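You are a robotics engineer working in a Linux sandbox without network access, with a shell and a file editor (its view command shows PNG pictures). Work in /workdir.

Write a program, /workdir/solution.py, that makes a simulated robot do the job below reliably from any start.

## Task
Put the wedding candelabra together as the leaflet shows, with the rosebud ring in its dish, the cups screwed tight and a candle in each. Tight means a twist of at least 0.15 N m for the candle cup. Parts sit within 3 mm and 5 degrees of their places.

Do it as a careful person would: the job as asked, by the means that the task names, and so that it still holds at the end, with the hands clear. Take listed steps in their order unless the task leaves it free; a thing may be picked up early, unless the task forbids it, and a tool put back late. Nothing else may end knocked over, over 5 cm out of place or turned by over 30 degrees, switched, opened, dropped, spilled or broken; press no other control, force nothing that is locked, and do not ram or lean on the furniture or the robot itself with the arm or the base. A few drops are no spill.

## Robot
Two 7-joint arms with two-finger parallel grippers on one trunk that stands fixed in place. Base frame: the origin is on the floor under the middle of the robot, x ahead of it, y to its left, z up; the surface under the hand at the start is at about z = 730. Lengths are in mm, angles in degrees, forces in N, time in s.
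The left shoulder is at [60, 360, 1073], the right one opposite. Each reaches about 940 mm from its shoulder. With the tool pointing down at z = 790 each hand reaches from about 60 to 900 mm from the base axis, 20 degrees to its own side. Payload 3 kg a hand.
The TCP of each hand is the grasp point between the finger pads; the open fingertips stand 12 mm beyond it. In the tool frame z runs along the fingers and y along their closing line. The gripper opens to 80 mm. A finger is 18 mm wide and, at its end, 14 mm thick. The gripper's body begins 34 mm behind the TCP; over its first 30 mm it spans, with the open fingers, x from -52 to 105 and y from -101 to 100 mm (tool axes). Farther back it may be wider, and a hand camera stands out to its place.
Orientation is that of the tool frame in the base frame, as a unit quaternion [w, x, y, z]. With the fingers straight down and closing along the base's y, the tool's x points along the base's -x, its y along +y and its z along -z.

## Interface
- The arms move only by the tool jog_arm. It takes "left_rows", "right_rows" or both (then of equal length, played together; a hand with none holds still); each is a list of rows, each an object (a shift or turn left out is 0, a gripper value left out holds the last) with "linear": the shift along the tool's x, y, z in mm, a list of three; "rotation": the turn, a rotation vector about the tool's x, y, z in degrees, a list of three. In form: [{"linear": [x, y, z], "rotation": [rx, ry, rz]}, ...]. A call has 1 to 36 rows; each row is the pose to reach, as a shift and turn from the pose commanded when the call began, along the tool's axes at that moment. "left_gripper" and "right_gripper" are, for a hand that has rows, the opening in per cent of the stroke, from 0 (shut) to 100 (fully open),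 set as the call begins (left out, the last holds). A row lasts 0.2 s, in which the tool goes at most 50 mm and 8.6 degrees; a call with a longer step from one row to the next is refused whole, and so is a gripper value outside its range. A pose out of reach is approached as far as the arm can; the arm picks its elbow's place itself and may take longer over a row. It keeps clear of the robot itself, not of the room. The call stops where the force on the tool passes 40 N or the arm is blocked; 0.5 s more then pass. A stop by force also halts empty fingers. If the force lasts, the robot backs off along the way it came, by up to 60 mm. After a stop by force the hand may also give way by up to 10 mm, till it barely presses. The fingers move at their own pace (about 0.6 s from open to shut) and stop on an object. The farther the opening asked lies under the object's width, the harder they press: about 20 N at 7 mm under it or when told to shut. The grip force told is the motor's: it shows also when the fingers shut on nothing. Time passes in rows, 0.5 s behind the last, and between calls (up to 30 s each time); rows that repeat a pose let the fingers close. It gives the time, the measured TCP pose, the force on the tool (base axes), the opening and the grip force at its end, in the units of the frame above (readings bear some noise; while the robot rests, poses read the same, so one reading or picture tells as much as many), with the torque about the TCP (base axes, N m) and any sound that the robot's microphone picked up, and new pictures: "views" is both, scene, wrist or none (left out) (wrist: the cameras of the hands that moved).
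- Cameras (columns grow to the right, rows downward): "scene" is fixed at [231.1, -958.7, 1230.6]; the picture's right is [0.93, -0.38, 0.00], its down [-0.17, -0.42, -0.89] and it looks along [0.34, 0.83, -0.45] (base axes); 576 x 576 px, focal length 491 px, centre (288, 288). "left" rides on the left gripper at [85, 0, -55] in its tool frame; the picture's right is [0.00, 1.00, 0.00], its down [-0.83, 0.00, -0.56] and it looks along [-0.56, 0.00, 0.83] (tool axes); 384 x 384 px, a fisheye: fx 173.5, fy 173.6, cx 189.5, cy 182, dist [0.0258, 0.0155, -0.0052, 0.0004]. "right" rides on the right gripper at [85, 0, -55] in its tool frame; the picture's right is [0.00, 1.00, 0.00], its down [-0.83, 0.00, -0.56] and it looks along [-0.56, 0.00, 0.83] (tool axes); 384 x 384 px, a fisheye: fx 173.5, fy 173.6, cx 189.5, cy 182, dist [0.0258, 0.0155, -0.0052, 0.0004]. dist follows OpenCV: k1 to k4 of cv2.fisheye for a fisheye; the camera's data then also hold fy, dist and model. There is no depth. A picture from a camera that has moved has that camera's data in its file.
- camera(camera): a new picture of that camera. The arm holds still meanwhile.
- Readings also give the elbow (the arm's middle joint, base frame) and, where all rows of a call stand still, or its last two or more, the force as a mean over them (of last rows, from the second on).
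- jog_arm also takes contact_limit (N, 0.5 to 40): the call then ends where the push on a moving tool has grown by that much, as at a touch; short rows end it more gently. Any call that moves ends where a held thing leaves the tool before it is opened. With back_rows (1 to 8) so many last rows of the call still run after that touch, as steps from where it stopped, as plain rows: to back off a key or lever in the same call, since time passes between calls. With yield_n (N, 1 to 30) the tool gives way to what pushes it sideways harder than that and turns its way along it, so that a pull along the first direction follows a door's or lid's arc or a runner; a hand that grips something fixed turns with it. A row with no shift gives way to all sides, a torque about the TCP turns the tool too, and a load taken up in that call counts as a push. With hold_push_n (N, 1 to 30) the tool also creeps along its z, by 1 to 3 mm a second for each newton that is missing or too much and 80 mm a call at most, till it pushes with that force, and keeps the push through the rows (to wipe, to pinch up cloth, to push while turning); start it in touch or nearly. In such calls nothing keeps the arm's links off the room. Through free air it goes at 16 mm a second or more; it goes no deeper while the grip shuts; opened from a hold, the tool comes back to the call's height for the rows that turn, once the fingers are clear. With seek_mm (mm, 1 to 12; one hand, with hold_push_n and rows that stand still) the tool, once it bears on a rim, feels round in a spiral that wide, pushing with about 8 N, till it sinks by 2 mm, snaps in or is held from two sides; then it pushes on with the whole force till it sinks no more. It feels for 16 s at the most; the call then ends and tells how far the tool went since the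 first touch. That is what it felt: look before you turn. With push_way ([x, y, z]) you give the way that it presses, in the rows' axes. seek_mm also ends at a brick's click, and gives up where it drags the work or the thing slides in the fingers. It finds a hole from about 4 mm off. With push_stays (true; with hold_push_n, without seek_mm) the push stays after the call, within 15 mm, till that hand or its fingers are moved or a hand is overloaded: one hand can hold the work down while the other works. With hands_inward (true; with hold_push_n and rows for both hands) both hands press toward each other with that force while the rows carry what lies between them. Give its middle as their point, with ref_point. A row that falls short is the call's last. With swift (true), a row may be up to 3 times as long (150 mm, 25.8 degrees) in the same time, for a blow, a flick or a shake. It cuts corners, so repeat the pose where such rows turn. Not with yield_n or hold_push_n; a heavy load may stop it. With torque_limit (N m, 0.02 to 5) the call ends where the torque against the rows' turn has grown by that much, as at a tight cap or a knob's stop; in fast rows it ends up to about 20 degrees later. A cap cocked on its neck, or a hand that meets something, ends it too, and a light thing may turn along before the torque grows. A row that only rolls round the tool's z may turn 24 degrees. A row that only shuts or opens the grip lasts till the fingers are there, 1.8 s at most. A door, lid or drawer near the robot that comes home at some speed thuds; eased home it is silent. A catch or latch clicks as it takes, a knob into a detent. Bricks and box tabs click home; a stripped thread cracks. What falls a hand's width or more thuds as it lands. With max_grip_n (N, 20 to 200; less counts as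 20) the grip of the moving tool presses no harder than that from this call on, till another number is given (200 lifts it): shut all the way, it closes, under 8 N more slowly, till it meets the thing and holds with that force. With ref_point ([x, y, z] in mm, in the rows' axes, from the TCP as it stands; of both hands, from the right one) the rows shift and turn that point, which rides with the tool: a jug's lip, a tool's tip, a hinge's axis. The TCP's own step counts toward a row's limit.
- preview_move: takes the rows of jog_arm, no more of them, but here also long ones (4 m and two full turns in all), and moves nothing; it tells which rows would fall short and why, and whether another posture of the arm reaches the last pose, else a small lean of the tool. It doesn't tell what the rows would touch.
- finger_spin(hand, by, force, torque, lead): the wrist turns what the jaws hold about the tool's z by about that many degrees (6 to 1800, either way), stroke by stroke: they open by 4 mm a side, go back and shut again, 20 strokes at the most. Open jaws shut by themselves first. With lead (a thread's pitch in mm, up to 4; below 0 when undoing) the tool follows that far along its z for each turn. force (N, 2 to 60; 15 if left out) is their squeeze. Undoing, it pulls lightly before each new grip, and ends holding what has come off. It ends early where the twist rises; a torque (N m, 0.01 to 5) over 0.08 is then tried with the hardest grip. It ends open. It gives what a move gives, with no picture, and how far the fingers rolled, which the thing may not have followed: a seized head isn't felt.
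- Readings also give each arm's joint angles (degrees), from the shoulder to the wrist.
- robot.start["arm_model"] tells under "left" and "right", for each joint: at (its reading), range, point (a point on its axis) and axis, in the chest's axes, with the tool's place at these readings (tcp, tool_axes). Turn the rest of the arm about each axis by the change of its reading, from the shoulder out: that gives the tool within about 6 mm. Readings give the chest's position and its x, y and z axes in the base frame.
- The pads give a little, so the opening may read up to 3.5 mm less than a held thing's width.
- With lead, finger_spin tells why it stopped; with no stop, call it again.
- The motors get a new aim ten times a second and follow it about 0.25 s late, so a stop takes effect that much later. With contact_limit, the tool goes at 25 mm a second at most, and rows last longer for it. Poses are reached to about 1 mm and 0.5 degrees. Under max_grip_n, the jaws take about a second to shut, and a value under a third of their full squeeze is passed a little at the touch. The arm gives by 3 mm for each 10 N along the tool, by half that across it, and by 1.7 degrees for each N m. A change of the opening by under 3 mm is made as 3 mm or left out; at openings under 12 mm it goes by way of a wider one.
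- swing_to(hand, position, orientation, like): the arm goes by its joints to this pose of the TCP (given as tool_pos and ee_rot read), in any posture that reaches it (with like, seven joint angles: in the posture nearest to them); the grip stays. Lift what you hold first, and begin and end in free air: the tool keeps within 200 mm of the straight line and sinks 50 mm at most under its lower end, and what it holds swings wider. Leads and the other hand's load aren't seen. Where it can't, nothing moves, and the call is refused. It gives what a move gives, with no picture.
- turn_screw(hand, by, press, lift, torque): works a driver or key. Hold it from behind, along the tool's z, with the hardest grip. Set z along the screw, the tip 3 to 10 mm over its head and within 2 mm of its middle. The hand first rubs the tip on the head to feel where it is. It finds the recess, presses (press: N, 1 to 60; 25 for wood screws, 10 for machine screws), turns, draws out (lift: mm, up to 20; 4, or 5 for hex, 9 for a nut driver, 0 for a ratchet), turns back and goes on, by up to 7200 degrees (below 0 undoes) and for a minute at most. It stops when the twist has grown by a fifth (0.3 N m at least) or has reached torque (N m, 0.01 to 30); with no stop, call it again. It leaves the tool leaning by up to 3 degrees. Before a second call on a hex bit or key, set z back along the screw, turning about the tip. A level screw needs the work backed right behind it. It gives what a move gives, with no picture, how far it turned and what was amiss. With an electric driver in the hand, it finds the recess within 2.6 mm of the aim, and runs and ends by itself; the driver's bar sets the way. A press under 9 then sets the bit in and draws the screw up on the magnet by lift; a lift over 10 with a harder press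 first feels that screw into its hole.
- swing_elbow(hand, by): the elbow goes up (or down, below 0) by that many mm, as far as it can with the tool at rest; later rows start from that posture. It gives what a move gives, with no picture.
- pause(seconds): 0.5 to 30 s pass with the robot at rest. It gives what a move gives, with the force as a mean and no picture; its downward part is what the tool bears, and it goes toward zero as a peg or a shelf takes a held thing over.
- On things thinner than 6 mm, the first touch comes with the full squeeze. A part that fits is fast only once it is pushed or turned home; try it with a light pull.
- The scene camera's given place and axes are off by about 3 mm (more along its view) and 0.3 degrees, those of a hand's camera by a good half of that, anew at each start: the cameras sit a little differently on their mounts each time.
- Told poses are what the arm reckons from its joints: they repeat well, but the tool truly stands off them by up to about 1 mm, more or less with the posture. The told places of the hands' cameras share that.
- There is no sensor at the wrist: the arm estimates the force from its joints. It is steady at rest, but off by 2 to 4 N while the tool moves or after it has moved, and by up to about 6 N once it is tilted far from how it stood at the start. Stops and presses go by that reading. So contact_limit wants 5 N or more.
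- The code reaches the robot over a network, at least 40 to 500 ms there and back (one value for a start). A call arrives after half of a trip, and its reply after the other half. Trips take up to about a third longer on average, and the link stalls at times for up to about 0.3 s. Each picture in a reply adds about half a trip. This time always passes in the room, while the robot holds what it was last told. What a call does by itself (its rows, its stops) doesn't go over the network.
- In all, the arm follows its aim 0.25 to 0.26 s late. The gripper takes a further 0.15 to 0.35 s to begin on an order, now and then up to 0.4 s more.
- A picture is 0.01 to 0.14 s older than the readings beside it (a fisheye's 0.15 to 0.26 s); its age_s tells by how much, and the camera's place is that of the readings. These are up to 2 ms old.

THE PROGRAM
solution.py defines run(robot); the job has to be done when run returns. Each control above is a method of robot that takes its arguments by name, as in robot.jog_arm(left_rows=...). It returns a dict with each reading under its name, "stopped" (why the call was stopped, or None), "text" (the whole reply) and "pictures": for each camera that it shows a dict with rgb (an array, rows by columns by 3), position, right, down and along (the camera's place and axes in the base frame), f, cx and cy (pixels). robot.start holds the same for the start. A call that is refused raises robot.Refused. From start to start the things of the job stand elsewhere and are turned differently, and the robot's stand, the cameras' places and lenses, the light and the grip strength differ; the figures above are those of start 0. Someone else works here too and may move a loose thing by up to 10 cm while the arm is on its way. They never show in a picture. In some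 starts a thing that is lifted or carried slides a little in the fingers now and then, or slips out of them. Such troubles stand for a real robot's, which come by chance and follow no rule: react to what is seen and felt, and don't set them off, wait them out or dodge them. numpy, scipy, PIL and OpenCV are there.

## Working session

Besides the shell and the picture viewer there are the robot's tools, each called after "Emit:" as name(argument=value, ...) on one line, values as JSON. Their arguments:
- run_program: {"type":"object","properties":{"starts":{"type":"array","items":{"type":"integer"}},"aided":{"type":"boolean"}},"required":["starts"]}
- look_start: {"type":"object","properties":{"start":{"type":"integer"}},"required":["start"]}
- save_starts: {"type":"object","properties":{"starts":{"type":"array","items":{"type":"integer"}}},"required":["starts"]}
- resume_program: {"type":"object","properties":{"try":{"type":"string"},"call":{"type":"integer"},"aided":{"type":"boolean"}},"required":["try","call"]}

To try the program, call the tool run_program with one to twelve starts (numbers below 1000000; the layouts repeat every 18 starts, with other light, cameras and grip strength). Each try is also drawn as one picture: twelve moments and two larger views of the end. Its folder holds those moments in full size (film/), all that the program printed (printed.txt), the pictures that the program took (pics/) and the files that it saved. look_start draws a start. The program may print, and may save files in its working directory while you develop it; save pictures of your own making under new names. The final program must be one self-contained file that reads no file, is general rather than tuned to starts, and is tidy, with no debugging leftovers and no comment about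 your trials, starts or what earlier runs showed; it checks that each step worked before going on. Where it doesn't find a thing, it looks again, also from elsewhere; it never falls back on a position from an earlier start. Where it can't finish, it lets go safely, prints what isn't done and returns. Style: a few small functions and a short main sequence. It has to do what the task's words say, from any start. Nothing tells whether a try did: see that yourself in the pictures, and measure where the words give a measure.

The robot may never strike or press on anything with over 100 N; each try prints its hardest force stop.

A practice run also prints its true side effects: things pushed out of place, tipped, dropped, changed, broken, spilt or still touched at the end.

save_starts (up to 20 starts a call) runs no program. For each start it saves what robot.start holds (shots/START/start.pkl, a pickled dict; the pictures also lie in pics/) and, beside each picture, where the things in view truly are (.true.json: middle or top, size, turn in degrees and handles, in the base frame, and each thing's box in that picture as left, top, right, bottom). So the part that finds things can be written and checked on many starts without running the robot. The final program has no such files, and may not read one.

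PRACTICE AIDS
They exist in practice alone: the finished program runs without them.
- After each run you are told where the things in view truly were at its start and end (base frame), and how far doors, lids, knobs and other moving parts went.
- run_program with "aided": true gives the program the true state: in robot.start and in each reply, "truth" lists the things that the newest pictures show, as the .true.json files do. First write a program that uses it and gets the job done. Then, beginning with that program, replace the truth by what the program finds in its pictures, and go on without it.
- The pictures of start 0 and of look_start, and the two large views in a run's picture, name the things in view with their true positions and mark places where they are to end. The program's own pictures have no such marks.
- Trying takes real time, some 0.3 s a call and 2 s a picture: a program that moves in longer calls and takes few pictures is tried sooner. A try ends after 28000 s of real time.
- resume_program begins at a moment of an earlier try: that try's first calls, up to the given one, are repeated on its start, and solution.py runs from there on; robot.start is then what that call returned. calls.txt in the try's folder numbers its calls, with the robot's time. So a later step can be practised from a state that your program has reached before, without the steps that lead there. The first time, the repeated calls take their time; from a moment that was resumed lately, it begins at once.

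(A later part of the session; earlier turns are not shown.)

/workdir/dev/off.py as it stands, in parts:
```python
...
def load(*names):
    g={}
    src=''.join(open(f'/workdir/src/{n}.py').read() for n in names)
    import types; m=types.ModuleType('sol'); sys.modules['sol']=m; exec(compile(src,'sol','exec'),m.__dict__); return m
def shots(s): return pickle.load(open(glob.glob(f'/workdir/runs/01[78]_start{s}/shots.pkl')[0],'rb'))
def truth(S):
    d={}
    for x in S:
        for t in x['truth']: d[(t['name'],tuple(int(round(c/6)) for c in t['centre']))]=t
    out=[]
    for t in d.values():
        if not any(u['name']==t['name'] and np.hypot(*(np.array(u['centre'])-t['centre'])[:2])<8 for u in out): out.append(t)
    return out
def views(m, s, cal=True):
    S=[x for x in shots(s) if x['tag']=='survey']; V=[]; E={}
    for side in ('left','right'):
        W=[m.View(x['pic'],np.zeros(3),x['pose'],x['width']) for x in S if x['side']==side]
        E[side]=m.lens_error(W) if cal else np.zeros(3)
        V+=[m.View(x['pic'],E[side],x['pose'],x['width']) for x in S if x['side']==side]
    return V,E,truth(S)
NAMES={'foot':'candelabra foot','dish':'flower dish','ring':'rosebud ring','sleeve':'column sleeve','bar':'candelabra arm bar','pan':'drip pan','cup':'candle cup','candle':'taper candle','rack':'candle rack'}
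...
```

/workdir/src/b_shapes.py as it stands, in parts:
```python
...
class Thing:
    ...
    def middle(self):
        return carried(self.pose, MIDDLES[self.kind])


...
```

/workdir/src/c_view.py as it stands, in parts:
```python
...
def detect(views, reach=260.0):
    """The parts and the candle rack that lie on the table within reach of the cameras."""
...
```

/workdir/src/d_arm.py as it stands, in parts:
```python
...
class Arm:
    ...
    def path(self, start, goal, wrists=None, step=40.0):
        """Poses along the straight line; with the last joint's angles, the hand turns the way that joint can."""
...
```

```bash
cd /workdir; cat src/c_view.py
```

```text
# ---------------------------------------------------------------- pictures

class View:
    """A hand camera's picture, with its colours taken relative to the table's grey."""

    def __init__(self, picture, lens_error, tool, opening):
        self.lens, self.tool, self.opening = picture, tool, opening
        self.axes = np.array([picture["right"], picture["down"], picture["along"]])
        self.eye = picture["position"] + tool[:3, :3] @ lens_error
        rgb = picture["rgb"].astype(np.float32) + 1
        some = rgb[30:230:3, 60:330:3].reshape(-1, 3)
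        tint = np.abs(np.log(some / some.mean(1, keepdims=True))).max(1)
        self.rgb = rgb / np.median(some[tint < max(0.16, np.percentile(tint, 20))], 0)
        self.chroma = np.ptp(self.rgb, axis=2)
        rows, columns = np.indices(self.chroma.shape)
        across, below = columns - picture["cx"], rows - picture["cy"]
        self.in_frame = (np.hypot(across, below) < 200) & (below < 112 - 0.0011 * across ** 2)
        self.in_frame[:3] = self.in_frame[:, :3] = self.in_frame[:, -3:] = False
        self.open = self.in_frame & ~self.cover([carried(tool, piece) for piece in fingers(opening)])

    def bent(self, theta):
        return theta * np.polyval([*self.lens["dist"][::-1], 1], theta ** 2)

    def pixels(self, points):
        seen, lens = (points - self.eye) @ self.axes.T, self.lens
        radius = np.hypot(seen[..., 0], seen[..., 1]) + 1e-9
        scale = self.bent(np.arctan2(radius, seen[..., 2])) / radius
        return seen[..., :2] * scale[..., None] * [lens["f"], lens["fy"]] + [lens["cx"], lens["cy"]]

    def spot(self, mask, height):
        """Where the ray through the middle of a mask meets this height."""
        moments, lens, thetas = cv2.moments(mask.view(np.uint8)), self.lens, np.linspace(0, 1.5, 100)
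        flat = np.array([moments["m10"], moments["m01"]]) / max(moments["m00"], 1) - [lens["cx"], lens["cy"]]
        theta = np.interp(norm(flat) / lens["f"], self.bent(thetas), thetas)
        ray = np.r_[np.sin(theta) * unit(flat), np.cos(theta)] @ self.axes
        return self.eye + ray * (height - self.eye[2]) / min(ray[2], -0.05)

    def sample(self, image, points):
        """The image's values where these points show; 0 outside the picture."""
        where = self.pixels(points)
        return ndimage.map_coordinates(image, [where[..., 1], where[..., 0]], order=1, output=np.float32)

    def cover(self, pieces):
        """The pixels that these convex pieces cover."""
        mask = np.zeros(self.chroma.shape, np.uint8)
        for piece in pieces:
            cv2.fillConvexPoly(mask, cv2.convexHull(np.int32(16 * self.pixels(piece))), 1, shift=4)
        return mask.view(bool)

    def coloured(self, colour):
        red, green, blue = np.moveaxis(cv2.GaussianBlur(self.rgb, (0, 0), 0.7), 2, 0)
        light = (red + green + blue) / 3 + 0.1
        warmth, redness = (red - blue) / light, (red - green) / np.maximum(red - blue, 0.01)
        mask = {"brass": (warmth > 0.36) & (redness < 0.4) & (redness > 0.1) | (warmth > 0.15) & (light > 1.8),
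                "wood": (warmth > 0.3) & (redness > 0.41) & (redness < 0.58),
                "wax": (warmth > 0.1) & (warmth < 0.3) & (light > 0.85),
                "flowers": (light < 0.95) & (self.chroma > 0.13 * light) & (warmth > -0.05) & (warmth < 0.5)
                & ((redness < 0.1) | (redness > 0.62))}[colour]
        return ndimage.binary_closing(mask, iterations=3 if colour == "flowers" else 1) & self.open

    def bare(self):
        """Where the picture shows nothing but a table top."""
        tone = np.log(cv2.GaussianBlur(self.rgb, (0, 0), 1.0) + 0.1)
        slope = np.hypot(cv2.Sobel(tone, -1, 1, 0), cv2.Sobel(tone, -1, 0, 1)).max(2) / 8
        plain = ndimage.binary_opening((slope < 0.028) & self.open)
        labels, count = ndimage.label(plain & (np.ptp(tone, axis=2) < 0.16))
        grey_top = labels == 1 + np.argmax(np.bincount(labels.ravel(), minlength=count + 2)[1:])
        blue_top = plain & (tone[..., 2] - tone[..., 0] > 0.3)
        return ndimage.binary_dilation(grey_top | blue_top, iterations=2)


def outline(view, pieces):
    """Points along the silhouette of convex pieces, about a pixel apart, and their outward normals."""
    along = unit(pieces[0].mean(0) - view.eye)
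    across = unit(np.cross(along, view.axes[1] + 0.1))
    basis = view.lens["f"] * np.array([across, np.cross(along, across)]).T
    points, normals, walls = [], [], []
    for piece in pieces:
        rays = piece - view.eye
        flat = rays @ basis / np.maximum(rays @ along, 1)[:, None]
        ring = cv2.convexHull(np.float32(flat), returnPoints=False)[:, 0]
        ring = np.r_[ring, ring[0]]
        corners, sides = rays[ring[:-1]], np.diff(rays[ring], axis=0)
        walls.append(unit(np.cross(sides, corners)))
        lengths = np.r_[0, np.cumsum(norm(np.diff(flat[ring], axis=0), axis=1))]
        at = np.interp(np.arange(0.5, lengths[-1], 1.2), lengths, np.arange(len(lengths)))
        points.append(corners[at.astype(int)] + (at % 1)[:, None] * sides[at.astype(int)])
        normals.append(walls[-1][at.astype(int)])
    points, normals = np.vstack(points), np.vstack(normals)
    outermost = np.all([((points + 0.3 * normals) @ wall.T).max(1) > 0 for wall in walls], axis=0)
    return points[outermost] + view.eye, normals[outermost]


def edges(view, image, points, normals, reach):
    """For each outline point: how many pixels farther out the image drops, whether that drop is clear,
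    and whether the picture can't tell, because the point is hidden or lies before another thing."""
    steps = np.arange(-reach - 2, reach + 2.1, 0.5)
    pixel = norm(points - view.eye, axis=1) / view.lens["f"]
    profiles = view.sample(image, points[:, None] + (pixel[:, None] * steps)[..., None] * normals[:, None])
    drops = -ndimage.gaussian_filter1d(profiles, 1.0, order=1, mode="nearest")
    rows = np.arange(len(points))
    best = 4 + np.argmax((drops * np.exp(-0.5 * (steps / reach) ** 2))[:, 4:-4], 1)
    before, peak, after = (drops[rows, best + k] for k in (-1, 0, 1))
    offsets = steps[best] + 0.5 * np.clip((before - after) / np.minimum(2 * (before - 2 * peak + after), -1e-6), -1, 1)
    inside, outside = profiles[rows, best - 4], profiles[rows, best + 4]
    shown = view.sample(view.open if image is view.chroma else view.in_frame, points) > 0.9
    clear = shown & (inside - outside > 0.07) & (outside < 0.5 * inside)
    return offsets, pixel, clear, ~shown | ~clear & (outside > 0.12)


def match(views, pieces, frame, doubt, images=None, reaches=(6, 4, 3, 2, 2)):
    """Moves the pieces till their outline lies on the pictures' edges; gives that motion and a score up to 1.

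    doubt tells how far they may be off: three shifts and three turns, in the axes of frame."""
    local, moved, doubt = [carried(inv(frame), piece) for piece in pieces], frame, np.array(doubt, float)
    total = np.zeros(7)
    for reach in reaches:
        found = []
        for view, image in zip(views, images or [view.chroma for view in views]):
            points, normals = outline(view, [carried(moved, piece) for piece in local])
            offsets, pixel, clear, hidden = edges(view, image, points, normals, reach)
            slopes = np.c_[normals @ moved[:3, :3], np.radians(np.cross(points - moved[:3, 3], normals)) @ moved[:3, :3]]
            found.append((np.c_[slopes * doubt / pixel[:, None], np.full(len(pixel), 0.3)], offsets, clear, hidden))
        slopes, offsets, clear, hidden = map(np.concatenate, zip(*found))
        step = np.zeros(7)
        for spread in (0.5, 0.3, 0.2, 0.2):
            weights = clear / (1 + ((offsets - slopes @ step) / (spread * reach)) ** 2)
            step = np.linalg.solve(slopes.T @ (slopes * weights[:, None]) + np.eye(7), slopes.T @ (weights * offsets) - total)
        total[:6] += step[:6]
        moved = moved @ shift(step[:3] * doubt[:3]) @ turn(step[3:6] * doubt[3:])
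    hits = clear & (np.abs(offsets - slopes[:, :6] @ step[:6]) < 1.0)
    return moved @ inv(frame), hits.sum() / (len(hits) - 0.6 * hidden.sum() + 1)


def lens_error(views):
    """How far the camera sits from its told place, from where the dark finger pads show."""
    shifts = []
    for view in views:
        dark = np.maximum(0, 0.8 - view.rgb.mean(2))
        pieces = [carried(view.tool, pad) for pad in pads(view.opening)]
        motion, _ = match([view], pieces, view.tool, (2, 2, 2, 0, 0, 0), [dark], (4, 3, 2, 2))
        shifts.append((inv(view.tool) @ motion @ view.tool)[:3, 3])
    return -np.median(shifts, 0)


def refined(thing, views, doubt=(8, 8, 0.3, 0, 0, 15)):
    motion, score = match(views, thing.pieces(), shift(thing.middle()), doubt)
    return Thing(thing.kind, motion @ thing.pose, score)


def guesses(view, blob, kinds):
    """The things lying on the table that would look most like this blob."""
    _, _, wide, high = cv2.boundingRect(blob.view(np.uint8))
    size = np.hypot(wide, high) * norm(view.spot(blob, TABLE + 15) - view.eye) / view.lens["f"]
    found = []
    for kind in kinds:
        if not 0.5 < size / norm(SPANS[kind]) < 1.5:
            continue
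        for rest in RESTS[kind]:
            round_one = rest is UPRIGHT and kind not in ("bar", "rack")
            options = []
            for yaw in [0] if round_one else range(0, 360, 30) if kind in ("cup", "candle") else range(0, 180, 10):
                thing = Thing(kind, shift(TABLE * Z) @ turn(yaw * Z) @ rest)
                place = view.spot(blob, thing.middle()[2])
                thing.pose = shift(place - thing.middle()) @ thing.pose
                thing.pose = shift(place - view.spot(view.cover(thing.pieces()) & view.open, place[2])) @ thing.pose
                cover = view.cover(thing.pieces()) & view.open
                thing.score = np.count_nonzero(cover & blob) / np.count_nonzero(cover | blob)
                options.append(thing)
            found += sorted(options, key=lambda t: -t.score)[:3]
    return sorted([t for t in found if t.score > 0.4], key=lambda t: -t.score)[:6]


def witnesses(views, point):
    """The views that show a point best."""
    showing = [view for view in views if view.sample(view.open, point[None])[0] > 0.9]
    return sorted(showing, key=lambda view: norm(view.eye - point))[:4]


def detect(views, reach=260.0):
    """The parts and the candle rack that lie on the table within reach of the cameras."""
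    blobs = []
    for view, colour in itertools.product(views, COLOURS):
        labels, _ = ndimage.label(view.coloured(colour), np.ones((3, 3)))
        for label in np.flatnonzero(np.bincount(labels.ravel())[1:] > 30) + 1:
            blob = labels == label
            spot = view.spot(blob, TABLE + 15)
            if norm((spot - view.eye)[:2]) < reach:
                blobs.append((norm(spot - view.eye), view, colour, ndimage.binary_fill_holes(blob), spot))
    found = []
    for _, view, colour, blob, spot in sorted(blobs, key=lambda entry: entry[0]):
        if any(t.score > 0.8 and t.kind in COLOURS[colour] and norm(t.middle() - spot) < SPANS[t.kind][0] / 2
               for t in found):
            continue
        fits = [refined(t, witnesses(views, t.middle()) or [view]) for t in guesses(view, blob, COLOURS[colour])]
        found += sorted(fits, key=lambda t: t.score)[-1:]
    kept = []
    for thing in sorted(found, key=lambda t: -t.score):
        if thing.score > 0.5 and all(norm(thing.middle() - other.middle()) > (SPANS[thing.kind][1] + SPANS[other.kind][1]) * 0.4 for other in kept):
            kept.append(thing)
    return kept
```

```bash
cd /workdir; cat src/d_arm.py dev/off.py dev/s1.py tmp/t.py
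```

```text
# ---------------------------------------------------------------- the arms

class Arm:
    """One arm: its last readings, its kinematics and its moves."""

    def __init__(self, robot, side):
        self.robot, self.side, self.sign = robot, side, 1 if side == "left" else -1
        model, chest = robot.start["arm_model"][side], np.array(robot.start["chest position"])
        self.zero, self.limits = np.array(model["at"]), np.array(model["range"])
        self.pivots, self.axes = model["point"] + chest, unit(np.array(model["axis"]))
        self.tool = shift(model["tcp"] + chest)
        self.tool[:3, :3] = Rotation.from_matrix(np.transpose(model["tool_axes"])).as_matrix()
        self.home = shift(330, self.sign * 480, 1040) @ down()
        self.lens_error = np.zeros(3)
        self.note(robot.start)

    def note(self, reply):
        self.pose = shift(reply[f"{self.side}_tool_pos"])
        self.pose[:3, :3] = Rotation.from_quat(np.roll(reply[f"{self.side}_ee_rot"], -1)).as_matrix()
        self.joints = np.array(reply[f"{self.side}_joint angles"])
        self.width = reply[f"{self.side}_grip_width"]
        self.stopped = reply.get("stopped")
        return reply

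    def forward(self, joints):
        """The tool's pose, and each joint's place and axis."""
        spins = Rotation.from_rotvec(self.axes * (joints - self.zero)[:, None], degrees=True).as_matrix()
        link, pivots, axes = np.eye(4), [], []
        for spin, pivot, axis in zip(spins, self.pivots, self.axes):
            pivots.append(carried(link, pivot))
            axes.append(link[:3, :3] @ axis)
            link[:3, :3] = link[:3, :3] @ spin
            link[:3, 3] = pivots[-1] - link[:3, :3] @ pivot
        return link @ self.tool, np.array(pivots), np.array(axes)

    def wound(self, pose, wrist):
        """The tool's yaw, counted the way that gives about this angle of the last joint."""
        _, _, z, w = Rotation.from_matrix((pose @ down())[:3, :3]).as_quat()
        near = bearing(pose[:3, 3] - self.pivots[0]) + self.sign * wrist
        return near + wrapped(2 * np.degrees(np.arctan2(z, w)) - near)

    def posture(self, pose):
        """Joint angles that reach the pose well within their limits, or None."""
        if norm(carried(pose, -207 * Z) - self.pivots[0]) > 800:
            return None
        azimuth = bearing(pose[:3, 3] - self.pivots[0])
        joints = np.array([-self.sign * azimuth, 30, 0, 110, 0, 40,
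                           self.sign * (self.wound(pose, -45) - azimuth)])
        middle, half = self.limits.mean(1), np.ptp(self.limits, axis=1) / 2
        for step in range(26):
            tool, pivots, axes = self.forward(joints)
            error = np.r_[(pose - tool)[:3, 3] / 200, np.radians(rotation_of(pose @ inv(tool)))]
            slope = np.r_[np.cross(axes, tool[:3, 3] - pivots).T / 200, axes.T]
            ease = -0.1 * ((joints - middle) / half) ** 5 * (step < 20)
            change = ease + slope.T @ np.linalg.solve(slope @ slope.T + 1e-3 * np.eye(6), error - slope @ ease)
            joints = joints + np.degrees(change) * min(1, 0.4 / np.abs(change).max())
        spare = np.minimum(joints - self.limits[:, 0], self.limits[:, 1] - joints)
        return joints if norm(error) < 0.004 and np.all(spare > [20, 5, 30, 9, 30, 15, 18]) else None

    def path(self, start, goal, wrists=None, step=40.0):
        """Poses along the straight line; with the last joint's angles, the hand turns the way that joint can."""
        yaw0 = self.wound(start, wrists[0] if wrists else 0)
        yaw1 = self.wound(goal, wrists[1]) if wrists else yaw0 + wrapped(self.wound(goal, 0) - yaw0)
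        tilt0, tilt1 = rotation_of(inv(down(yaw0)) @ start), rotation_of(inv(down(yaw1)) @ goal)
        way = (goal - start)[:3, 3]
        count = int(max(norm(way) / step, np.hypot(yaw1 - yaw0, norm(tilt1 - tilt0)) / 7.5)) + 1
        return [shift(start[:3, 3] + t * way) @ down(yaw0 + t * (yaw1 - yaw0)) @ turn(tilt0 + t * (tilt1 - tilt0))
                for t in np.arange(1, count + 1) / count]

    def jog(self, poses, opening=None, **options):
        steps = [inv(self.pose) @ pose for pose in poses]
        options[f"{self.side}_rows"] = [{"linear": s[:3, 3].tolist(), "rotation": rotation_of(s).tolist()}
                                        for s in steps]
        if opening is not None:
            options[f"{self.side}_gripper"] = min(100.0, opening / 0.8)
        self.note(self.robot.jog_arm(**options))

    def move(self, goal, wrist=None, step=40.0, **options):
        """Goes straight to the goal and tells whether it got there."""
        for _ in range(4):
            path = self.path(self.pose, goal, wrist is not None and (self.joints[6], wrist), step)
            self.jog(path[:36], **options)
            if self.stopped or len(path) <= 36:
                break
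        return not self.stopped and self.is_at(goal, 8)

    def is_at(self, goal, tolerance):
        error = inv(self.pose) @ goal
        return norm(error[:3, 3]) < tolerance and norm(rotation_of(error)) < tolerance

    def swing(self, goal):
        """Goes to a goal in free air by the joints, ending in the easiest posture."""
        joints = self.posture(goal)
        try:
            self.note(self.robot.swing_to(
                hand=self.side, position=goal[:3, 3].tolist(), like=list(self.joints if joints is None else joints),
                orientation=np.roll(Rotation.from_matrix(goal[:3, :3]).as_quat(), 1).tolist()))
        except self.robot.Refused:
            return False
        return self.is_at(goal, 8)

    def grip(self, opening):
        self.jog([self.pose], opening)
        return self.width

    def look(self):
        return View(self.robot.camera(camera=self.side)["pictures"][self.side], self.lens_error)

import sys, pickle, glob, json, time
sys.path.insert(0,'/workdir'); sys.path.insert(0,'/workdir/dev')
import numpy as np, cv2
from vis import save, grid
np.set_printoptions(precision=2,suppress=True,linewidth=200)
def load(*names):
    g={}
    src=''.join(open(f'/workdir/src/{n}.py').read() for n in names)
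    import types; m=types.ModuleType('sol'); sys.modules['sol']=m; exec(compile(src,'sol','exec'),m.__dict__); return m
def shots(s): return pickle.load(open(glob.glob(f'/workdir/runs/01[78]_start{s}/shots.pkl')[0],'rb'))
def truth(S):
    d={}
    for x in S:
        for t in x['truth']: d[(t['name'],tuple(int(round(c/6)) for c in t['centre']))]=t
    out=[]
    for t in d.values():
        if not any(u['name']==t['name'] and np.hypot(*(np.array(u['centre'])-t['centre'])[:2])<8 for u in out): out.append(t)
    return out
def views(m, s, cal=True):
    S=[x for x in shots(s) if x['tag']=='survey']; V=[]; E={}
    for side in ('left','right'):
        W=[m.View(x['pic'],np.zeros(3),x['pose'],x['width']) for x in S if x['side']==side]
        E[side]=m.lens_error(W) if cal else np.zeros(3)
        V+=[m.View(x['pic'],E[side],x['pose'],x['width']) for x in S if x['side']==side]
    return V,E,truth(S)
NAMES={'foot':'candelabra foot','dish':'flower dish','ring':'rosebud ring','sleeve':'column sleeve','bar':'candelabra arm bar','pan':'drip pan','cup':'candle cup','candle':'taper candle','rack':'candle rack'}
def draw(m,view,pieces,size=None,n=400,c=None):
    A=np.vstack(pieces); c=(A.max(0)+A.min(0))/2 if c is None else c; size=size or np.linalg.norm(np.ptp(A,axis=0))*1.15
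    ez=m.unit(c-view.eye); ex=m.unit(np.cross(view.axes[1],ez)); ey=np.cross(ez,ex); d=np.linalg.norm(c-view.eye)
    u=(np.arange(n)+.5-n/2)*size/n; px=view.pixels(c+u[None,:,None]*ex+u[:,None,None]*ey).astype(np.float32)
    im=np.clip(cv2.remap(view.rgb.astype(np.float32),px[...,0],px[...,1],cv2.INTER_CUBIC)*150,0,255).astype(np.uint8)
    for q in m.outline(view,pieces)[0][::2]:
        q=q-view.eye; q=q*d/(q@ez); cv2.circle(im,(int(n/2+q@ex*n/size),int(n/2+q@ey*n/size)),1,(0,0,255),-1)
    return im
import pickle
def run(robot):
    arms = [Arm(robot, s) for s in ('left', 'right')]; out = []
    def snap(a, tag):
        r = robot.camera(camera=a.side); out.append(dict(tag=tag, side=a.side, pose=a.pose, width=a.width, pic=r['pictures'][a.side], truth=r.get('truth')))
    for a in arms:
        a.move(a.home)
    for a in arms:
        ys = (90, 320) if a.sign > 0 else (-100, -320, -520)
        stops = [(400, y, 0, 20) for y in ys[::-1]] + [(600, y, 0, 10) for y in ys] + [(790, y, -160 * a.sign, 20) for y in ys[::-1]]
        for i, (x, y, yaw, pitch) in enumerate(stops):
            R = down(yaw, pitch); T = shift(np.array([x, y, 1050.]) - carried(R, np.array([85., 0, -55]))) @ R
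            q = a.posture(T)
            if q is None: print('no', a.side, x, y); continue
            ok = a.move(T, q[6])
            if not ok or np.abs(q - a.joints).max() > 40: print(a.side, x, y, ok, a.stopped, np.round(q), np.round(a.joints))
            snap(a, 'survey')
            if i == 0:
                a.grip(30); snap(a, 'cal'); a.grip(80)
        print(a.swing(a.home))
    pickle.dump(out, open('shots.pkl', 'wb'))
import sys; sys.path.insert(0,'dev')
from off import *
m=load('a_core','b_shapes','c_view')
for s in map(int,sys.argv[1:]):
    t0=time.time(); V,E,T=views(m,s); t1=time.time(); D=m.detect(V); print(s,E,'time %.1f %.1f'%(t1-t0,time.time()-t1))
    for d in D:
        c=d.middle(); near=[t for t in T if t['name']==NAMES[d.kind] and np.hypot(*(c-t['centre'])[:2])<12]
        print('  ',d.kind,c,'%.2f'%d.score,'up' if d.pose[2,2]>.9 else 'lying', (c-near[0]['centre'])[:2] if near else '?????')
```

```bash
cd /workdir; cat dev/vis.py | head -60; cat dev/base1.py | head -80; python3 - <<'E'
import sys; sys.path.insert(0,'dev')
from off import *
S=shots(9); print([(x['tag'],x['side']) for x in S]); 
for t in truth(S): print(t)
print({k:v for k,v in S[0]['pic'].items() if k!='rgb'})
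E
```

```text
import numpy as np, cv2, pickle, glob, json
def project(pic, P):
    P=np.asarray(P,float)-pic['position']
    x,y,z=P@pic['right'],P@pic['down'],P@pic['along']
    if pic.get('model')=='fisheye':
        r=np.hypot(x,y); th=np.arctan2(r,z); k=pic['dist']; t2=th*th
        s=th*(1+t2*(k[0]+t2*(k[1]+t2*(k[2]+t2*k[3]))))/np.maximum(r,1e-9)
        return np.stack([pic['cx']+pic['f']*x*s,pic['cy']+pic['fy']*y*s],-1)
    return np.stack([pic['cx']+pic['f']*x/z,pic['cy']+pic['f']*y/z],-1)
def ortho(pic, c, ex, ey, w, h, res):
    u=(np.arange(int(w/res))+.5)*res-w/2; v=(np.arange(int(h/res))+.5)*res-h/2
    P=np.array(c,float)+u[None,:,None]*np.array(ex,float)+v[:,None,None]*np.array(ey,float)
    m=project(pic,P).astype(np.float32)
    return cv2.remap(pic['rgb'],m[...,0],m[...,1],cv2.INTER_CUBIC)
def facing(pic,c,size,n=600,up=(0,0,1)):
    d=np.array(c,float)-pic['position']; d/=np.linalg.norm(d)
    ex=np.cross(d,up); ex/=np.linalg.norm(ex); ey=np.cross(d,ex)
    return ortho(pic,c,ex,ey,size,size,size/n)[:n,:n]
def bright(im,g=1.0):
    return np.clip(255*(im/255.)**g*1.3,0,255).astype(np.uint8)
def save(name,im): cv2.imwrite('/workdir/tmp/'+name,np.ascontiguousarray(im[...,::-1]))
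def grid(ims,n):
    H=max(i.shape[0] for i in ims);W=max(i.shape[1] for i in ims)
    ims=[np.pad(i,((0,H-i.shape[0]),(0,W-i.shape[1]),(0,0))) for i in ims]
    ims=ims+[ims[0]*0]*(-len(ims)%n)
    return np.vstack([np.hstack(ims[i:i+n]) for i in range(0,len(ims),n)])
def ruled(im,size,off=(0,0),step=5,lab=10):
    im=im.copy(); n=im.shape[0]; k=n/size
    for v in np.arange(-200,1300,step):
        x=int((v-off[0]+size/2)*k); y=int((off[1]-v+size/2)*k)
        L=14 if v%lab==0 else 6
        if 0<=x<n:
            cv2.line(im,(x,0),(x,L),(255,0,0))
            if v%lab==0: cv2.putText(im,str(v),(x-8,28),0,.4,(255,0,0))
        if 0<=y<n:
            cv2.line(im,(0,y),(L,y),(255,0,0))
            if v%lab==0: cv2.putText(im,str(v),(16,y+4),0,.4,(255,0,0))
    for u in np.arange(-200,1300,lab):
        for v in np.arange(-200,1300,lab):
            x=int((u-off[0]+size/2)*k); y=int((off[1]-v+size/2)*k)
            if 0<=x<n and 0<=y<n: cv2.circle(im,(x,y),1,(255,0,255),-1)
    return im
def side(pic,c,size,n=700,off=None,**kw):
    d=np.array(c,float)-pic['position']; d[2]=0; d/=np.linalg.norm(d)
    im=ortho(pic,c,np.cross(d,[0,0,1]),[0,0,-1],size,size,size/n)[:n,:n]
    return ruled(bright(im,.8),size,(0,c[2]-730) if off is None else off,**kw)
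import numpy as np, pickle, time, cv2
from scipy.spatial.transform import Rotation as Rot
np.set_printoptions(precision=2, suppress=True, linewidth=200)
def down(yaw, pitch=0.0, roll=0.0):
    return (Rot.from_euler('z', yaw, degrees=True) * Rot.from_matrix(np.diag([-1., 1, -1])) * Rot.from_euler('YX', [pitch, roll], degrees=True)).as_matrix()
def rv(R): return Rot.from_matrix(R).as_rotvec(degrees=True)
def vr(w): return Rot.from_rotvec(w, degrees=True).as_matrix()
def dirv(a): return np.array([np.cos(np.radians(a)), np.sin(np.radians(a)), 0])
Z = np.array([0, 0, 1.])
class Bot:
    def __init__(s, robot):
        s.r = robot; s.last = robot.start; s.shots = []
        if 'left_tool_pos' not in s.last: s.last = robot.pause(seconds=0.5)
        s.cmd = {h: s.pose(h) for h in ('left', 'right')}
    def note(s, rep):
        if 'left_tool_pos' in rep: s.last = rep
        return rep
    def sync(s, h): s.cmd[h] = s.pose(h)
    def pose(s, h):
        q = s.last[h + '_ee_rot']
        return np.array(s.last[h + '_tool_pos']), Rot.from_quat([*q[1:], q[0]]).as_matrix()
    def move(s, h, p=None, R=None, step=40, turn=8, grip=None, hold=0, **kw):
        p0, R0 = s.cmd[h]
        p = p0 if p is None else np.array(p, float); R = R0 if R is None else R
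        d = R0.T @ (p - p0); w = rv(R0.T @ R)
        n = max(1, int(np.ceil(max(np.linalg.norm(d) / step, np.linalg.norm(w) / turn))))
        m = min(n, 36 - hold)
        rows = [dict(linear=list(d * k / n), rotation=list(w * k / n)) for k in range(1, m + 1)]
        rows += [rows[-1]] * hold
        a = {h + '_rows': rows}
        if grip is not None: a[h + '_gripper'] = grip / 0.8
        rep = s.note(s.r.jog_arm(**a, **kw))
        s.cmd[h] = (p0 + R0 @ d * m / n, R0 @ vr(w * m / n))
        if rep['stopped'] or 'hold_push_n' in kw or np.linalg.norm(s.cmd[h][0] - s.pose(h)[0]) > 8: s.sync(h)
        if m < n and not rep['stopped']: return s.move(h, p, R, step, turn, None, hold, **kw)
        return rep
    def fine(s, h, p, R, n=3, tol=0.25, verbose=False, **kw):
        s.move(h, p, R, **kw)
        for i in range(n + 1):
            q, Q = s.pose(h); e = np.array(p) - q; w = rv(R @ Q.T)
            if verbose: print('   err', e, w)
            if i == n or (np.linalg.norm(e[:2]) < tol and abs(e[2]) < .6 and np.linalg.norm(w) < .4): break
            s.move(h, s.cmd[h][0] + e, vr(w) @ s.cmd[h][1])
    def show(s, h, tag=''):
        L = s.last
        print(tag, 't', L['time_s'], 'p', L[h + '_tool_pos'], 'F', L[h + '_wrist_force'], 'M', L[h + '_moment'], 'w', L[h + '_grip_width'], L[h + '_grip_force'], 'j', np.round(L[h + '_joint angles']).astype(int), (L['stopped'] or '')[:70])
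        extra = [l for l in L['text'].split('\n') if not l.startswith(('left', 'right', 'chest', 'time_s', 'stopped in row'))]
        if extra: print('      ', extra)
    def shot(s, cam, tag=''):
        rep = s.r.camera(camera=cam)
        s.shots.append(dict(tag=tag, cam=cam, pic=rep['pictures'][cam], truth=rep.get('truth'), read={k: v for k, v in s.last.items() if k not in ('pictures', 'truth', 'arm_model')}))
        pickle.dump(s.shots, open('shots.pkl', 'wb'))
        return rep
    def grip(s, h, w, n=1, **kw):
        return s.note(s.r.jog_arm(**{h + '_rows': [dict(linear=[0, 0, 0])] * n, h + '_gripper': w / 0.8}, **kw))
    def rel(s, h, d, **kw):
        return s.move(h, s.cmd[h][0] + np.array(d), None, **kw)
    def tell(s, *names, cam='scene', tag='tell'):
        rep = s.shot(cam, tag); out = []
        for t in rep['truth']:
            if any(n in t['name'] for n in names): print('   TRUE', t['name'], t['centre'], 'yaw', t['yaw'], 'tilt', t['tilt'], t['foot_top_z']); out.append(t)
        return out
    def find(s, h, name, near=None):
        rep = s.shot(h, 'find')
        T = [t for t in rep['truth'] if name in t['name']]
        if near is not None: T.sort(key=lambda t: np.hypot(*(np.array(t['centre'][:2]) - np.array(near)[:2])))
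        return T[0]
    def at(s, h, name, near=None):
        return np.r_[s.find(h, name, near)['centre'][:2], 730.]
    def lower(s, h, z, step=4, lim=7):
        s.move(h, np.r_[s.cmd[h][0][:2], z], step=step, contact_limit=lim); s.show(h, 'lowered')
    def sideview(s, h, target, yaw, d, pitch=-35, tag='side'):
        R = down(yaw, pitch); p = np.array(target) - d * dirv(yaw) - R @ np.array([85., 0, -55])
        s.move(h, p + 100 * Z - 40 * dirv(yaw), R); s.move(h, p, R); s.shot(h, tag); s.move(h, p + 100 * Z - 40 * dirv(yaw), R)
[('survey', 'left'), ('cal', 'left'), ('survey', 'left'), ('survey', 'left'), ('survey', 'left'), ('survey', 'left'), ('survey', 'left'), ('survey', 'right'), ('cal', 'right'), ('survey', 'right'), ('survey', 'right'), ('survey', 'right'), ('survey', 'right'), ('survey', 'right'), ('survey', 'right'), ('survey', 'right'), ('survey', 'right')]
{'name': 'candelabra foot', 'centre': [613.0, 84.0, 789.0], 'size': [127.0, 127.0, 119.0], 'yaw': 15.0, 'tilt': 0, 'foot_top_z': [730.0, 849.0]}
{'name': 'flower dish', 'centre': [616.0, 260.0, 738.0], 'size': [107.0, 107.0, 16.0], 'yaw': -61.0, 'tilt': 0, 'foot_top_z': [730.0, 746.0]}
{'name': 'rosebud ring', 'centre': [757.0, 248.0, 742.0], 'size': [90.0, 90.0, 25.0], 'yaw': -102.0, 'tilt': 0, 'foot_top_z': [730.0, 755.0]}
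{'name': 'column sleeve', 'centre': [449.0, 163.0, 757.0], 'size': [28.0, 28.0, 54.0], 'yaw': -47.0, 'tilt': 0, 'foot_top_z': [730.0, 784.0]}
{'name': 'candelabra arm bar', 'centre': [642.0, -398.0, 745.0], 'size': [181.0, 25.0, 30.0], 'yaw': -92.0, 'tilt': 0, 'foot_top_z': [730.0, 760.0]}
{'name': 'drip pan', 'centre': [642.0, -249.0, 736.0], 'size': [50.0, 50.0, 12.0], 'yaw': -38.0, 'tilt': 0, 'foot_top_z': [730.0, 742.0]}
{'name': 'taper candle', 'centre': [745.0, -65.0, 793.0], 'size': [21.0, 21.0, 110.0], 'yaw': -90.0, 'tilt': 0, 'foot_top_z': [738.0, 848.0]}
{'name': 'drip pan', 'centre': [444.0, 51.0, 736.0], 'size': [50.0, 50.0, 12.0], 'yaw': -36.0, 'tilt': 0, 'foot_top_z': [730.0, 742.0]}
{'name': 'taper candle', 'centre': [745.0, -130.0, 793.0], 'size': [21.0, 21.0, 110.0], 'yaw': -90.0, 'tilt': 0, 'foot_top_z': [738.0, 848.0]}
{'name': 'drip pan', 'centre': [505.0, -44.0, 736.0], 'size': [50.0, 50.0, 12.0], 'yaw': 79.0, 'tilt': 0, 'foot_top_z': [730.0, 742.0]}
{'name': 'taper candle', 'centre': [745.0, -195.0, 793.0], 'size': [21.0, 21.0, 110.0], 'yaw': -90.0, 'tilt': 0, 'foot_top_z': [738.0, 848.0]}
{'name': 'candle cup', 'centre': [740.0, -267.0, 744.0], 'size': [29.0, 29.0, 36.0], 'yaw': 20.0, 'tilt': 90, 'foot_top_z': [730.0, 759.0]}
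{'name': 'candle cup', 'centre': [828.0, -179.0, 744.0], 'size': [29.0, 29.0, 36.0], 'yaw': -52.0, 'tilt': 90, 'foot_top_z': [730.0, 759.0]}
{'name': 'candle cup', 'centre': [592.0, -76.0, 744.0], 'size': [29.0, 29.0, 36.0], 'yaw': -31.0, 'tilt': 90, 'foot_top_z': [730.0, 759.0]}
{'name': 'yellow potted plant', 'centre': [560.0, 474.0, 766.0], 'size': [46.0, 46.0, 72.0], 'yaw': -90.0, 'tilt': 0, 'foot_top_z': [730.0, 802.0]}
{'name': 'canopy pole', 'centre': [655.0, 490.0, 813.0], 'size': [10.0, 10.0, 154.0], 'yaw': -90.0, 'tilt': 0, 'foot_top_z': [736.0, 890.0]}
{'name': 'tealight holder', 'centre': [420.0, -600.0, 741.0], 'size': [50.0, 50.0, 22.0], 'yaw': -90.0, 'tilt': 0, 'foot_top_z': [730.0, 752.0]}
{'name': 'walnut block', 'centre': [535.0, -642.0, 745.0], 'size': [164.0, 72.0, 30.0], 'yaw': -90.0, 'tilt': 0, 'foot_top_z': [730.0, 760.0]}
{'name': 'leaflet', 'centre': [924.0, 85.0, 863.0], 'size': [420.0, 193.0, 265.0], 'yaw': -90.0, 'tilt': 0, 'foot_top_z': [730.0, 995.0]}
{'name': 'candle rack', 'centre': [745.0, -130.0, 747.0], 'size': [190.0, 60.0, 34.0], 'yaw': -90.0, 'tilt': 0, 'foot_top_z': [730.0, 764.0]}
{'name': 'canopy pole', 'centre': [715.0, 490.0, 813.0], 'size': [10.0, 10.0, 154.0], 'yaw': -90.0, 'tilt': 0, 'foot_top_z': [736.0, 890.0]}
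{'name': 'pink potted plant', 'centre': [560.0, 552.0, 766.0], 'size': [46.0, 46.0, 72.0], 'yaw': -90.0, 'tilt': 0, 'foot_top_z': [730.0, 802.0]}
{'name': 'table number', 'centre': [691.0, -582.0, 788.0], 'size': [36.0, 5.0, 96.0], 'yaw': -90.0, 'tilt': 3, 'foot_top_z': [740.0, 836.0]}
{'name': 'pink spray rose', 'centre': [695.0, -647.0, 801.0], 'size': [34.0, 34.0, 130.0], 'yaw': -90.0, 'tilt': 2, 'foot_top_z': [735.0, 867.0]}
{'position': array([ 398.6,  321.4, 1050.6]), 'right': array([-0.,  1.,  0.]), 'down': array([0.97, 0.  , 0.25]), 'along': array([ 0.25,  0.  , -0.97]), 'f': 173.5, 'cx': 189.5, 'cy': 182.0, 'fy': 173.6, 'dist': array([ 0.03,  0.02, -0.01,  0.  ]), 'model': 'fisheye', 'age_s': 0.215}
```

View /workdir/start0/pics/000_scene.png

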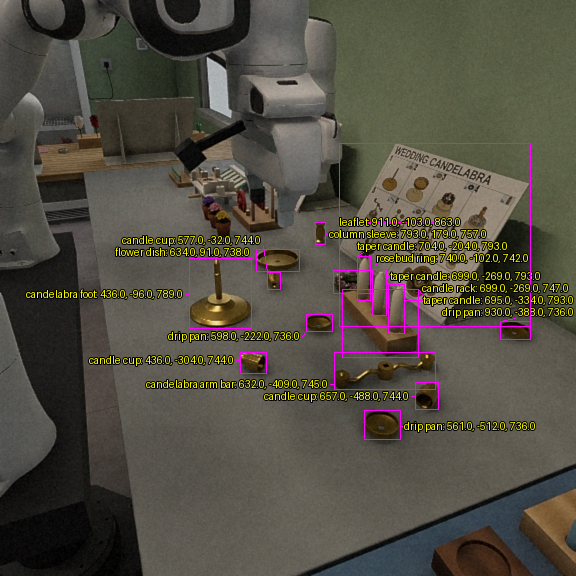

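View /workdir/tmp/lay.png

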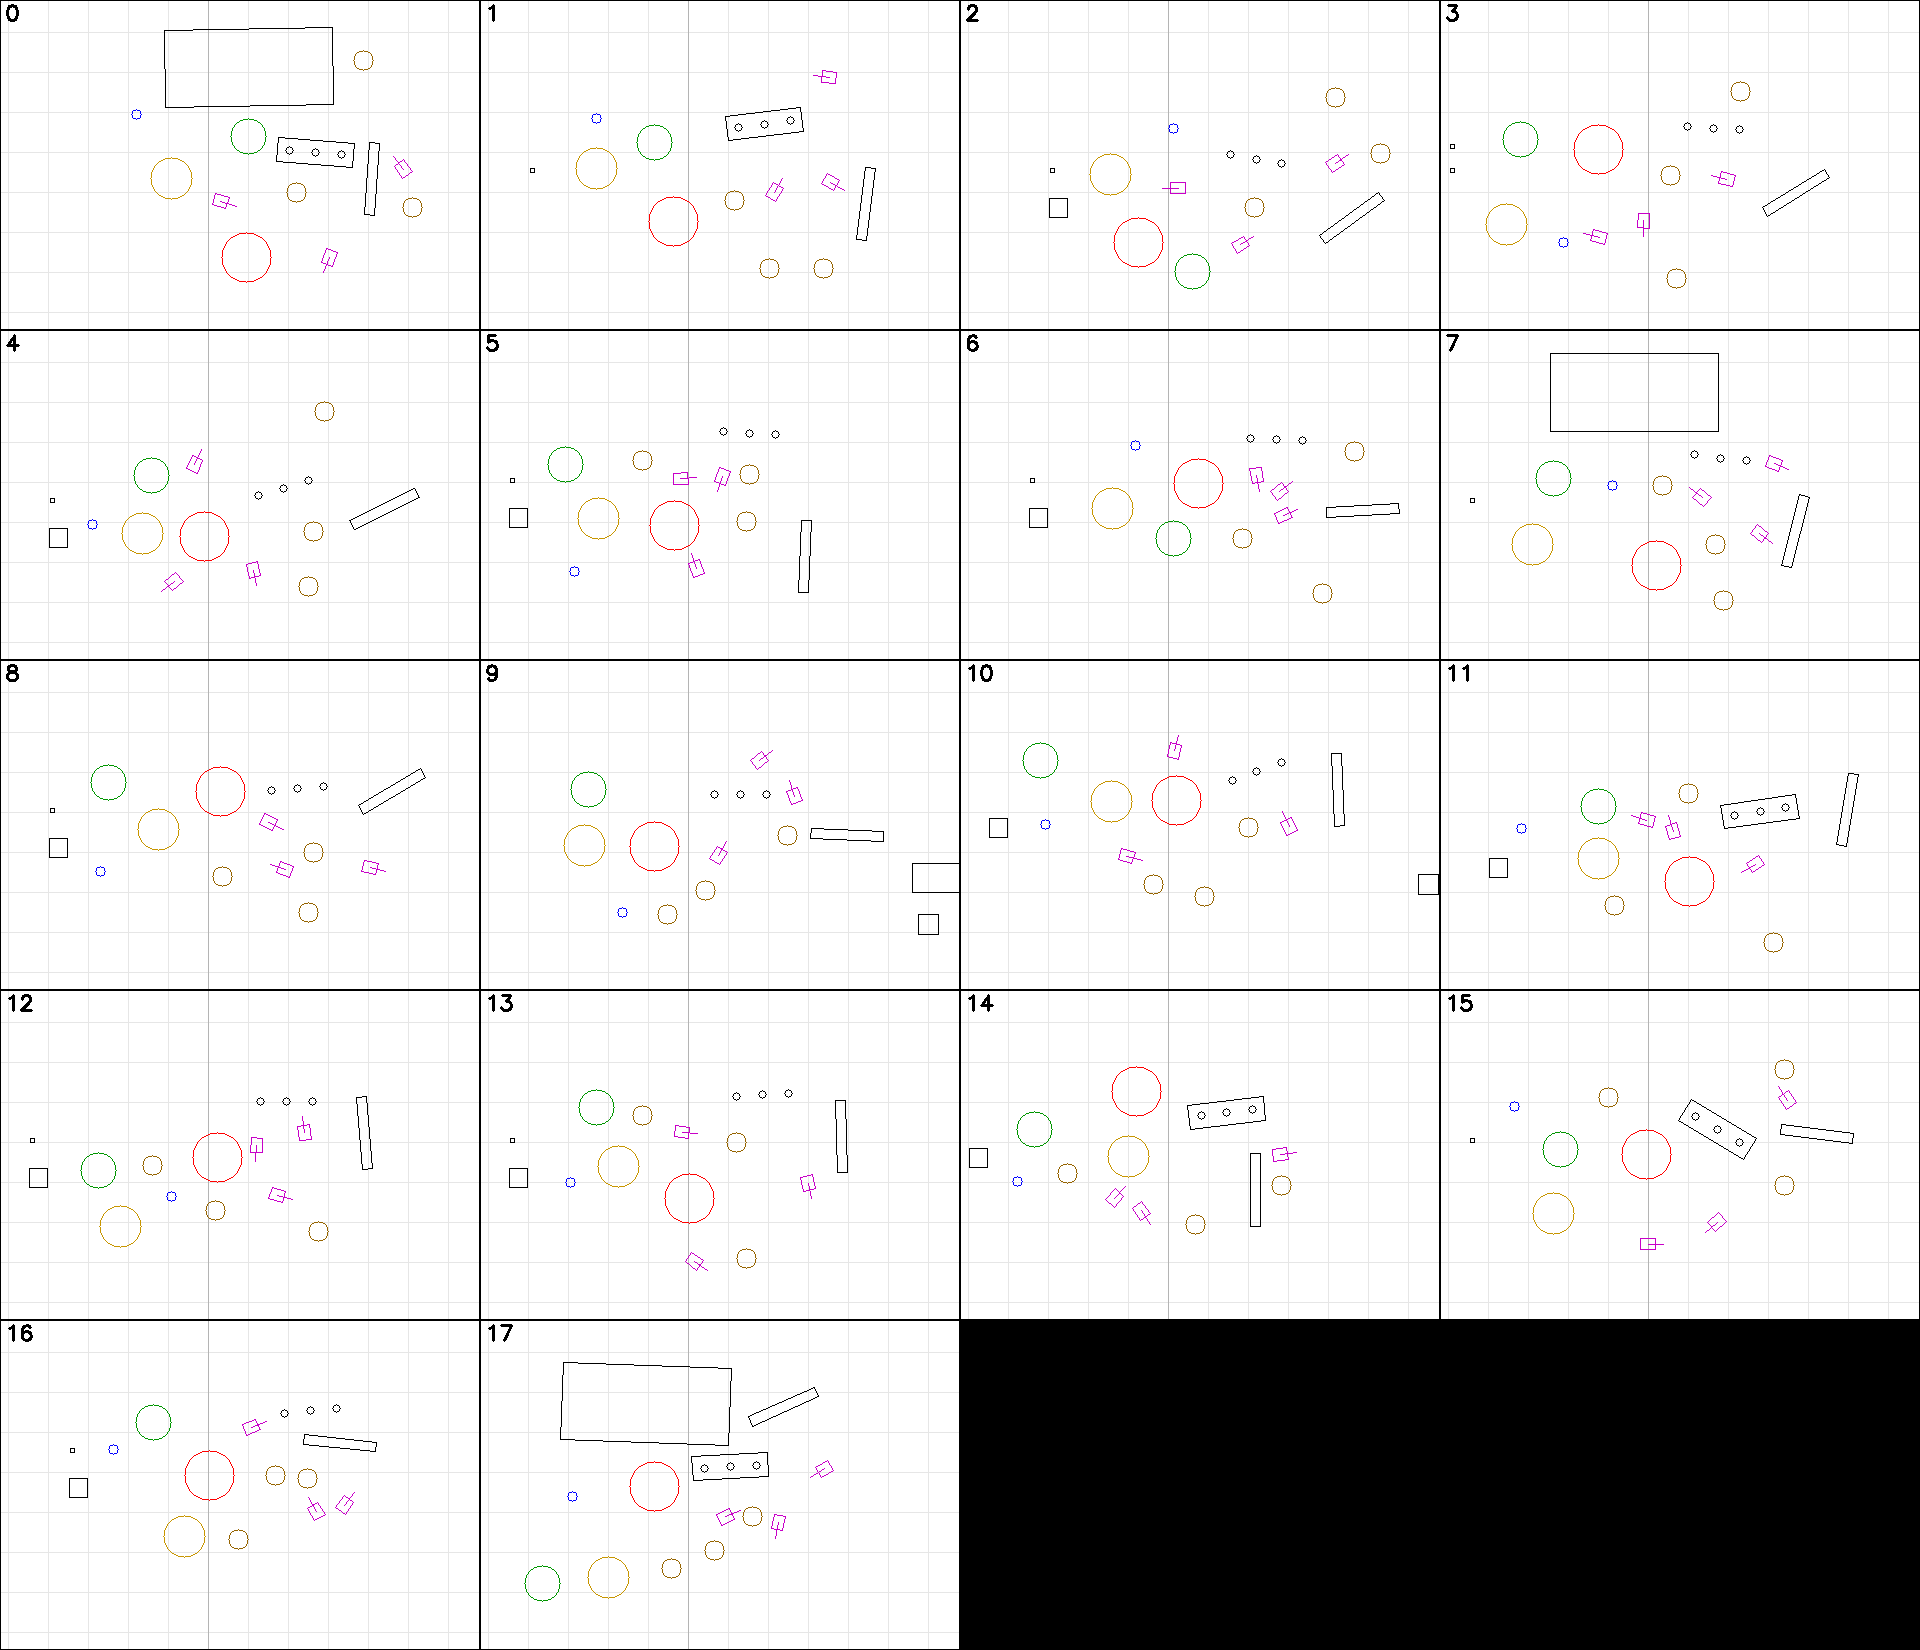

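```bash
cd /workdir; cat > tmp/t2.py <<'E'
import sys; sys.path.insert(0,'dev')
from off import *
m=load('a_core','b_shapes','c_view')
out={}
for s in map(int,sys.argv[2:]):
    t0=time.time(); V,E,T=views(m,s); D=m.detect(V)
    used=set(); extra=[]; res=[]
    for d in D:
        c=d.middle(); near=[i for i,t in enumerate(T) if t['name']==NAMES[d.kind] and np.hypot(*(c-t['centre'])[:2])<12]
        if near: used.add(near[0]); res.append((d.kind,d.pose,d.score,T[near[0]]))
        else: extra.append((d.kind,c.round(),round(d.score,2)))
    miss=[(t['name'],t['centre']) for i,t in enumerate(T) if i not in used and t['name'] in NAMES.values() and 'taper' not in t['name']]
    print(s,E['left'],E['right'],'%.0fs'%(time.time()-t0),'extra',extra,'miss',miss,flush=True)
    out[s]=res
pickle.dump(out,open(sys.argv[1],'wb'))
E
cat > tmp/t3.py <<'E'
import sys; sys.path.insert(0,'dev')
from off import *
m=load('a_core','b_shapes','c_view')
out={**pickle.load(open('tmp/d0.pkl','rb')),**pickle.load(open('tmp/d1.pkl','rb'))}
for k in NAMES:
    e=np.array([np.r_[(m.Thing(k,p).middle()-t['centre'])[:2],sc] for r in out.values() for kk,p,sc,t in r if kk==k])
    if len(e): print(k,len(e),'mean',e.mean(0),'sd',e.std(0),'maxerr',np.abs(e[:,:2]).max(0),'minscore %.2f'%e[:,2].min())
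E
export OMP_NUM_THREADS=1 OPENBLAS_NUM_THREADS=1; python3 tmp/t2.py tmp/d0.pkl 0 1 2 3 4 5 6 7 8 > tmp/o0.txt & python3 tmp/t2.py tmp/d1.pkl 9 10 11 12 13 14 15 16 17 > tmp/o1.txt; wait; cat tmp/o0.txt tmp/o1.txt; python3 tmp/t3.py
```

```text
0 [-0.64  0.91  2.34] [-0.66  1.21  0.79] 7s extra [('pan', array([ 422., -758.,  736.]), np.float64(0.53))] miss []
1 [-0.17 -2.35  0.8 ] [ 0.2   2.42 -0.33] 5s extra [('pan', array([ 418., -707.,  736.]), np.float64(0.56))] miss []
2 [1.61 0.91 0.99] [-0.46 -0.79  1.87] 5s extra [] miss []
3 [2.05 1.82 0.67] [-0.79  1.36 -0.45] 5s extra [('rack', array([703., 559., 747.]), np.float64(0.58)), ('pan', array([ 420., -604.,  736.]), np.float64(0.57))] miss []
4 [ 1.64  0.43 -4.12] [ 3.09  1.61 -4.55] 4s extra [('cup', array([ 414., -706.,  745.]), np.float64(0.53))] miss []
5 [-1.39 -0.93  1.26] [ 3.5   2.22 -0.6 ] 5s extra [('pan', array([ 474., -656.,  736.]), np.float64(0.6))] miss []
6 [-2.06 -0.53  2.42] [-1.6  -0.35  1.62] 5s extra [] miss []
7 [ 1.08 -0.22 -0.35] [ 1.1   0.01 -1.42] 6s extra [('pan', array([ 419., -656.,  736.]), np.float64(0.59)), ('rack', array([701., 509., 747.]), np.float64(0.58))] miss []
8 [-1.31  0.14  2.3 ] [-0.76 -0.58  0.11] 4s extra [('cup', array([ 468., -700.,  744.]), np.float64(0.54))] miss []
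9 [ 0.38  0.02 -1.44] [ 2.27 -0.31 -1.92] 5s extra [] miss []
10 [ 1.68 -0.19 -1.81] [-2.44  0.94  2.45] 4s extra [('pan', array([ 516., -657.,  736.]), np.float64(0.58)), ('cup', array([ 738., -771.,  745.]), np.float64(0.51)), ('rack', array([ 752., -712.,  747.]), np.float64(0.5))] miss []
11 [ 1.18  0.55 -3.26] [ 0.31 -0.38 -2.18] 4s extra [('pan', array([ 419., -707.,  736.]), np.float64(0.56))] miss []
12 [ 0.53  0.74 -0.69] [0.45 0.6  1.74] 4s extra [('candle', array([ 781., -151.,  740.]), np.float64(0.66)), ('pan', array([ 471., -654.,  736.]), np.float64(0.53))] miss []
13 [-0.44  0.48  1.89] [-1.57  1.66  0.86] 4s extra [('candle', array([ 839., -143.,  741.]), np.float64(0.54)), ('rack', array([716., 511., 747.]), np.float64(0.52)), ('pan', array([ 471., -656.,  736.]), np.float64(0.52)), ('rack', array([ 726., -710.,  747.]), np.float64(0.51))] miss []
14 [-0.55 -0.11  0.89] [ 1.8   0.68 -2.11] 5s extra [('rack', array([ 753., -616.,  747.]), np.float64(0.52))] miss []
15 [ 0.72  0.82 -1.62] [-0.92  2.47 -0.44] 4s extra [('pan', array([ 471., -654.,  736.]), np.float64(0.53))] miss []
16 [-2.11 -1.25  0.74] [1.23 1.25 0.  ] 4s extra [] miss []
17 [-0.67  1.89  0.72] [-2.18  0.71 -0.28] 6s extra [('pan', array([ 420., -605.,  736.]), np.float64(0.6)), ('rack', array([666., 560., 747.]), np.float64(0.52))] miss []
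foot 18 mean [ 0.19 -0.53  0.79] sd [0.97 0.64 0.09] maxerr [1.98 1.85] minscore 0.60
dish 18 mean [-1.11 -0.43  0.88] sd [0.97 0.89 0.05] maxerr [2.84 1.88] minscore 0.76
ring 18 mean [-0.3  -0.22  0.63] sd [0.94 1.01 0.04] maxerr [2.67 2.16] minscore 0.55
sleeve 18 mean [-0.24 -0.31  0.92] sd [0.93 0.78 0.05] maxerr [1.72 1.7 ] minscore 0.82
bar 18 mean [-0.22 -0.24  0.85] sd [1.26 0.81 0.05] maxerr [3.37 1.91] minscore 0.75
pan 54 mean [-0.95 -0.3   0.86] sd [1.35 0.86 0.07] maxerr [3.76 2.57] minscore 0.53
cup 54 mean [-0.18 -0.29  0.85] sd [1.12 0.85 0.06] maxerr [2.57 1.95] minscore 0.73
rack 18 mean [0.44 0.21 0.86] sd [1.33 0.8  0.06] maxerr [3.2  1.88] minscore 0.71
```

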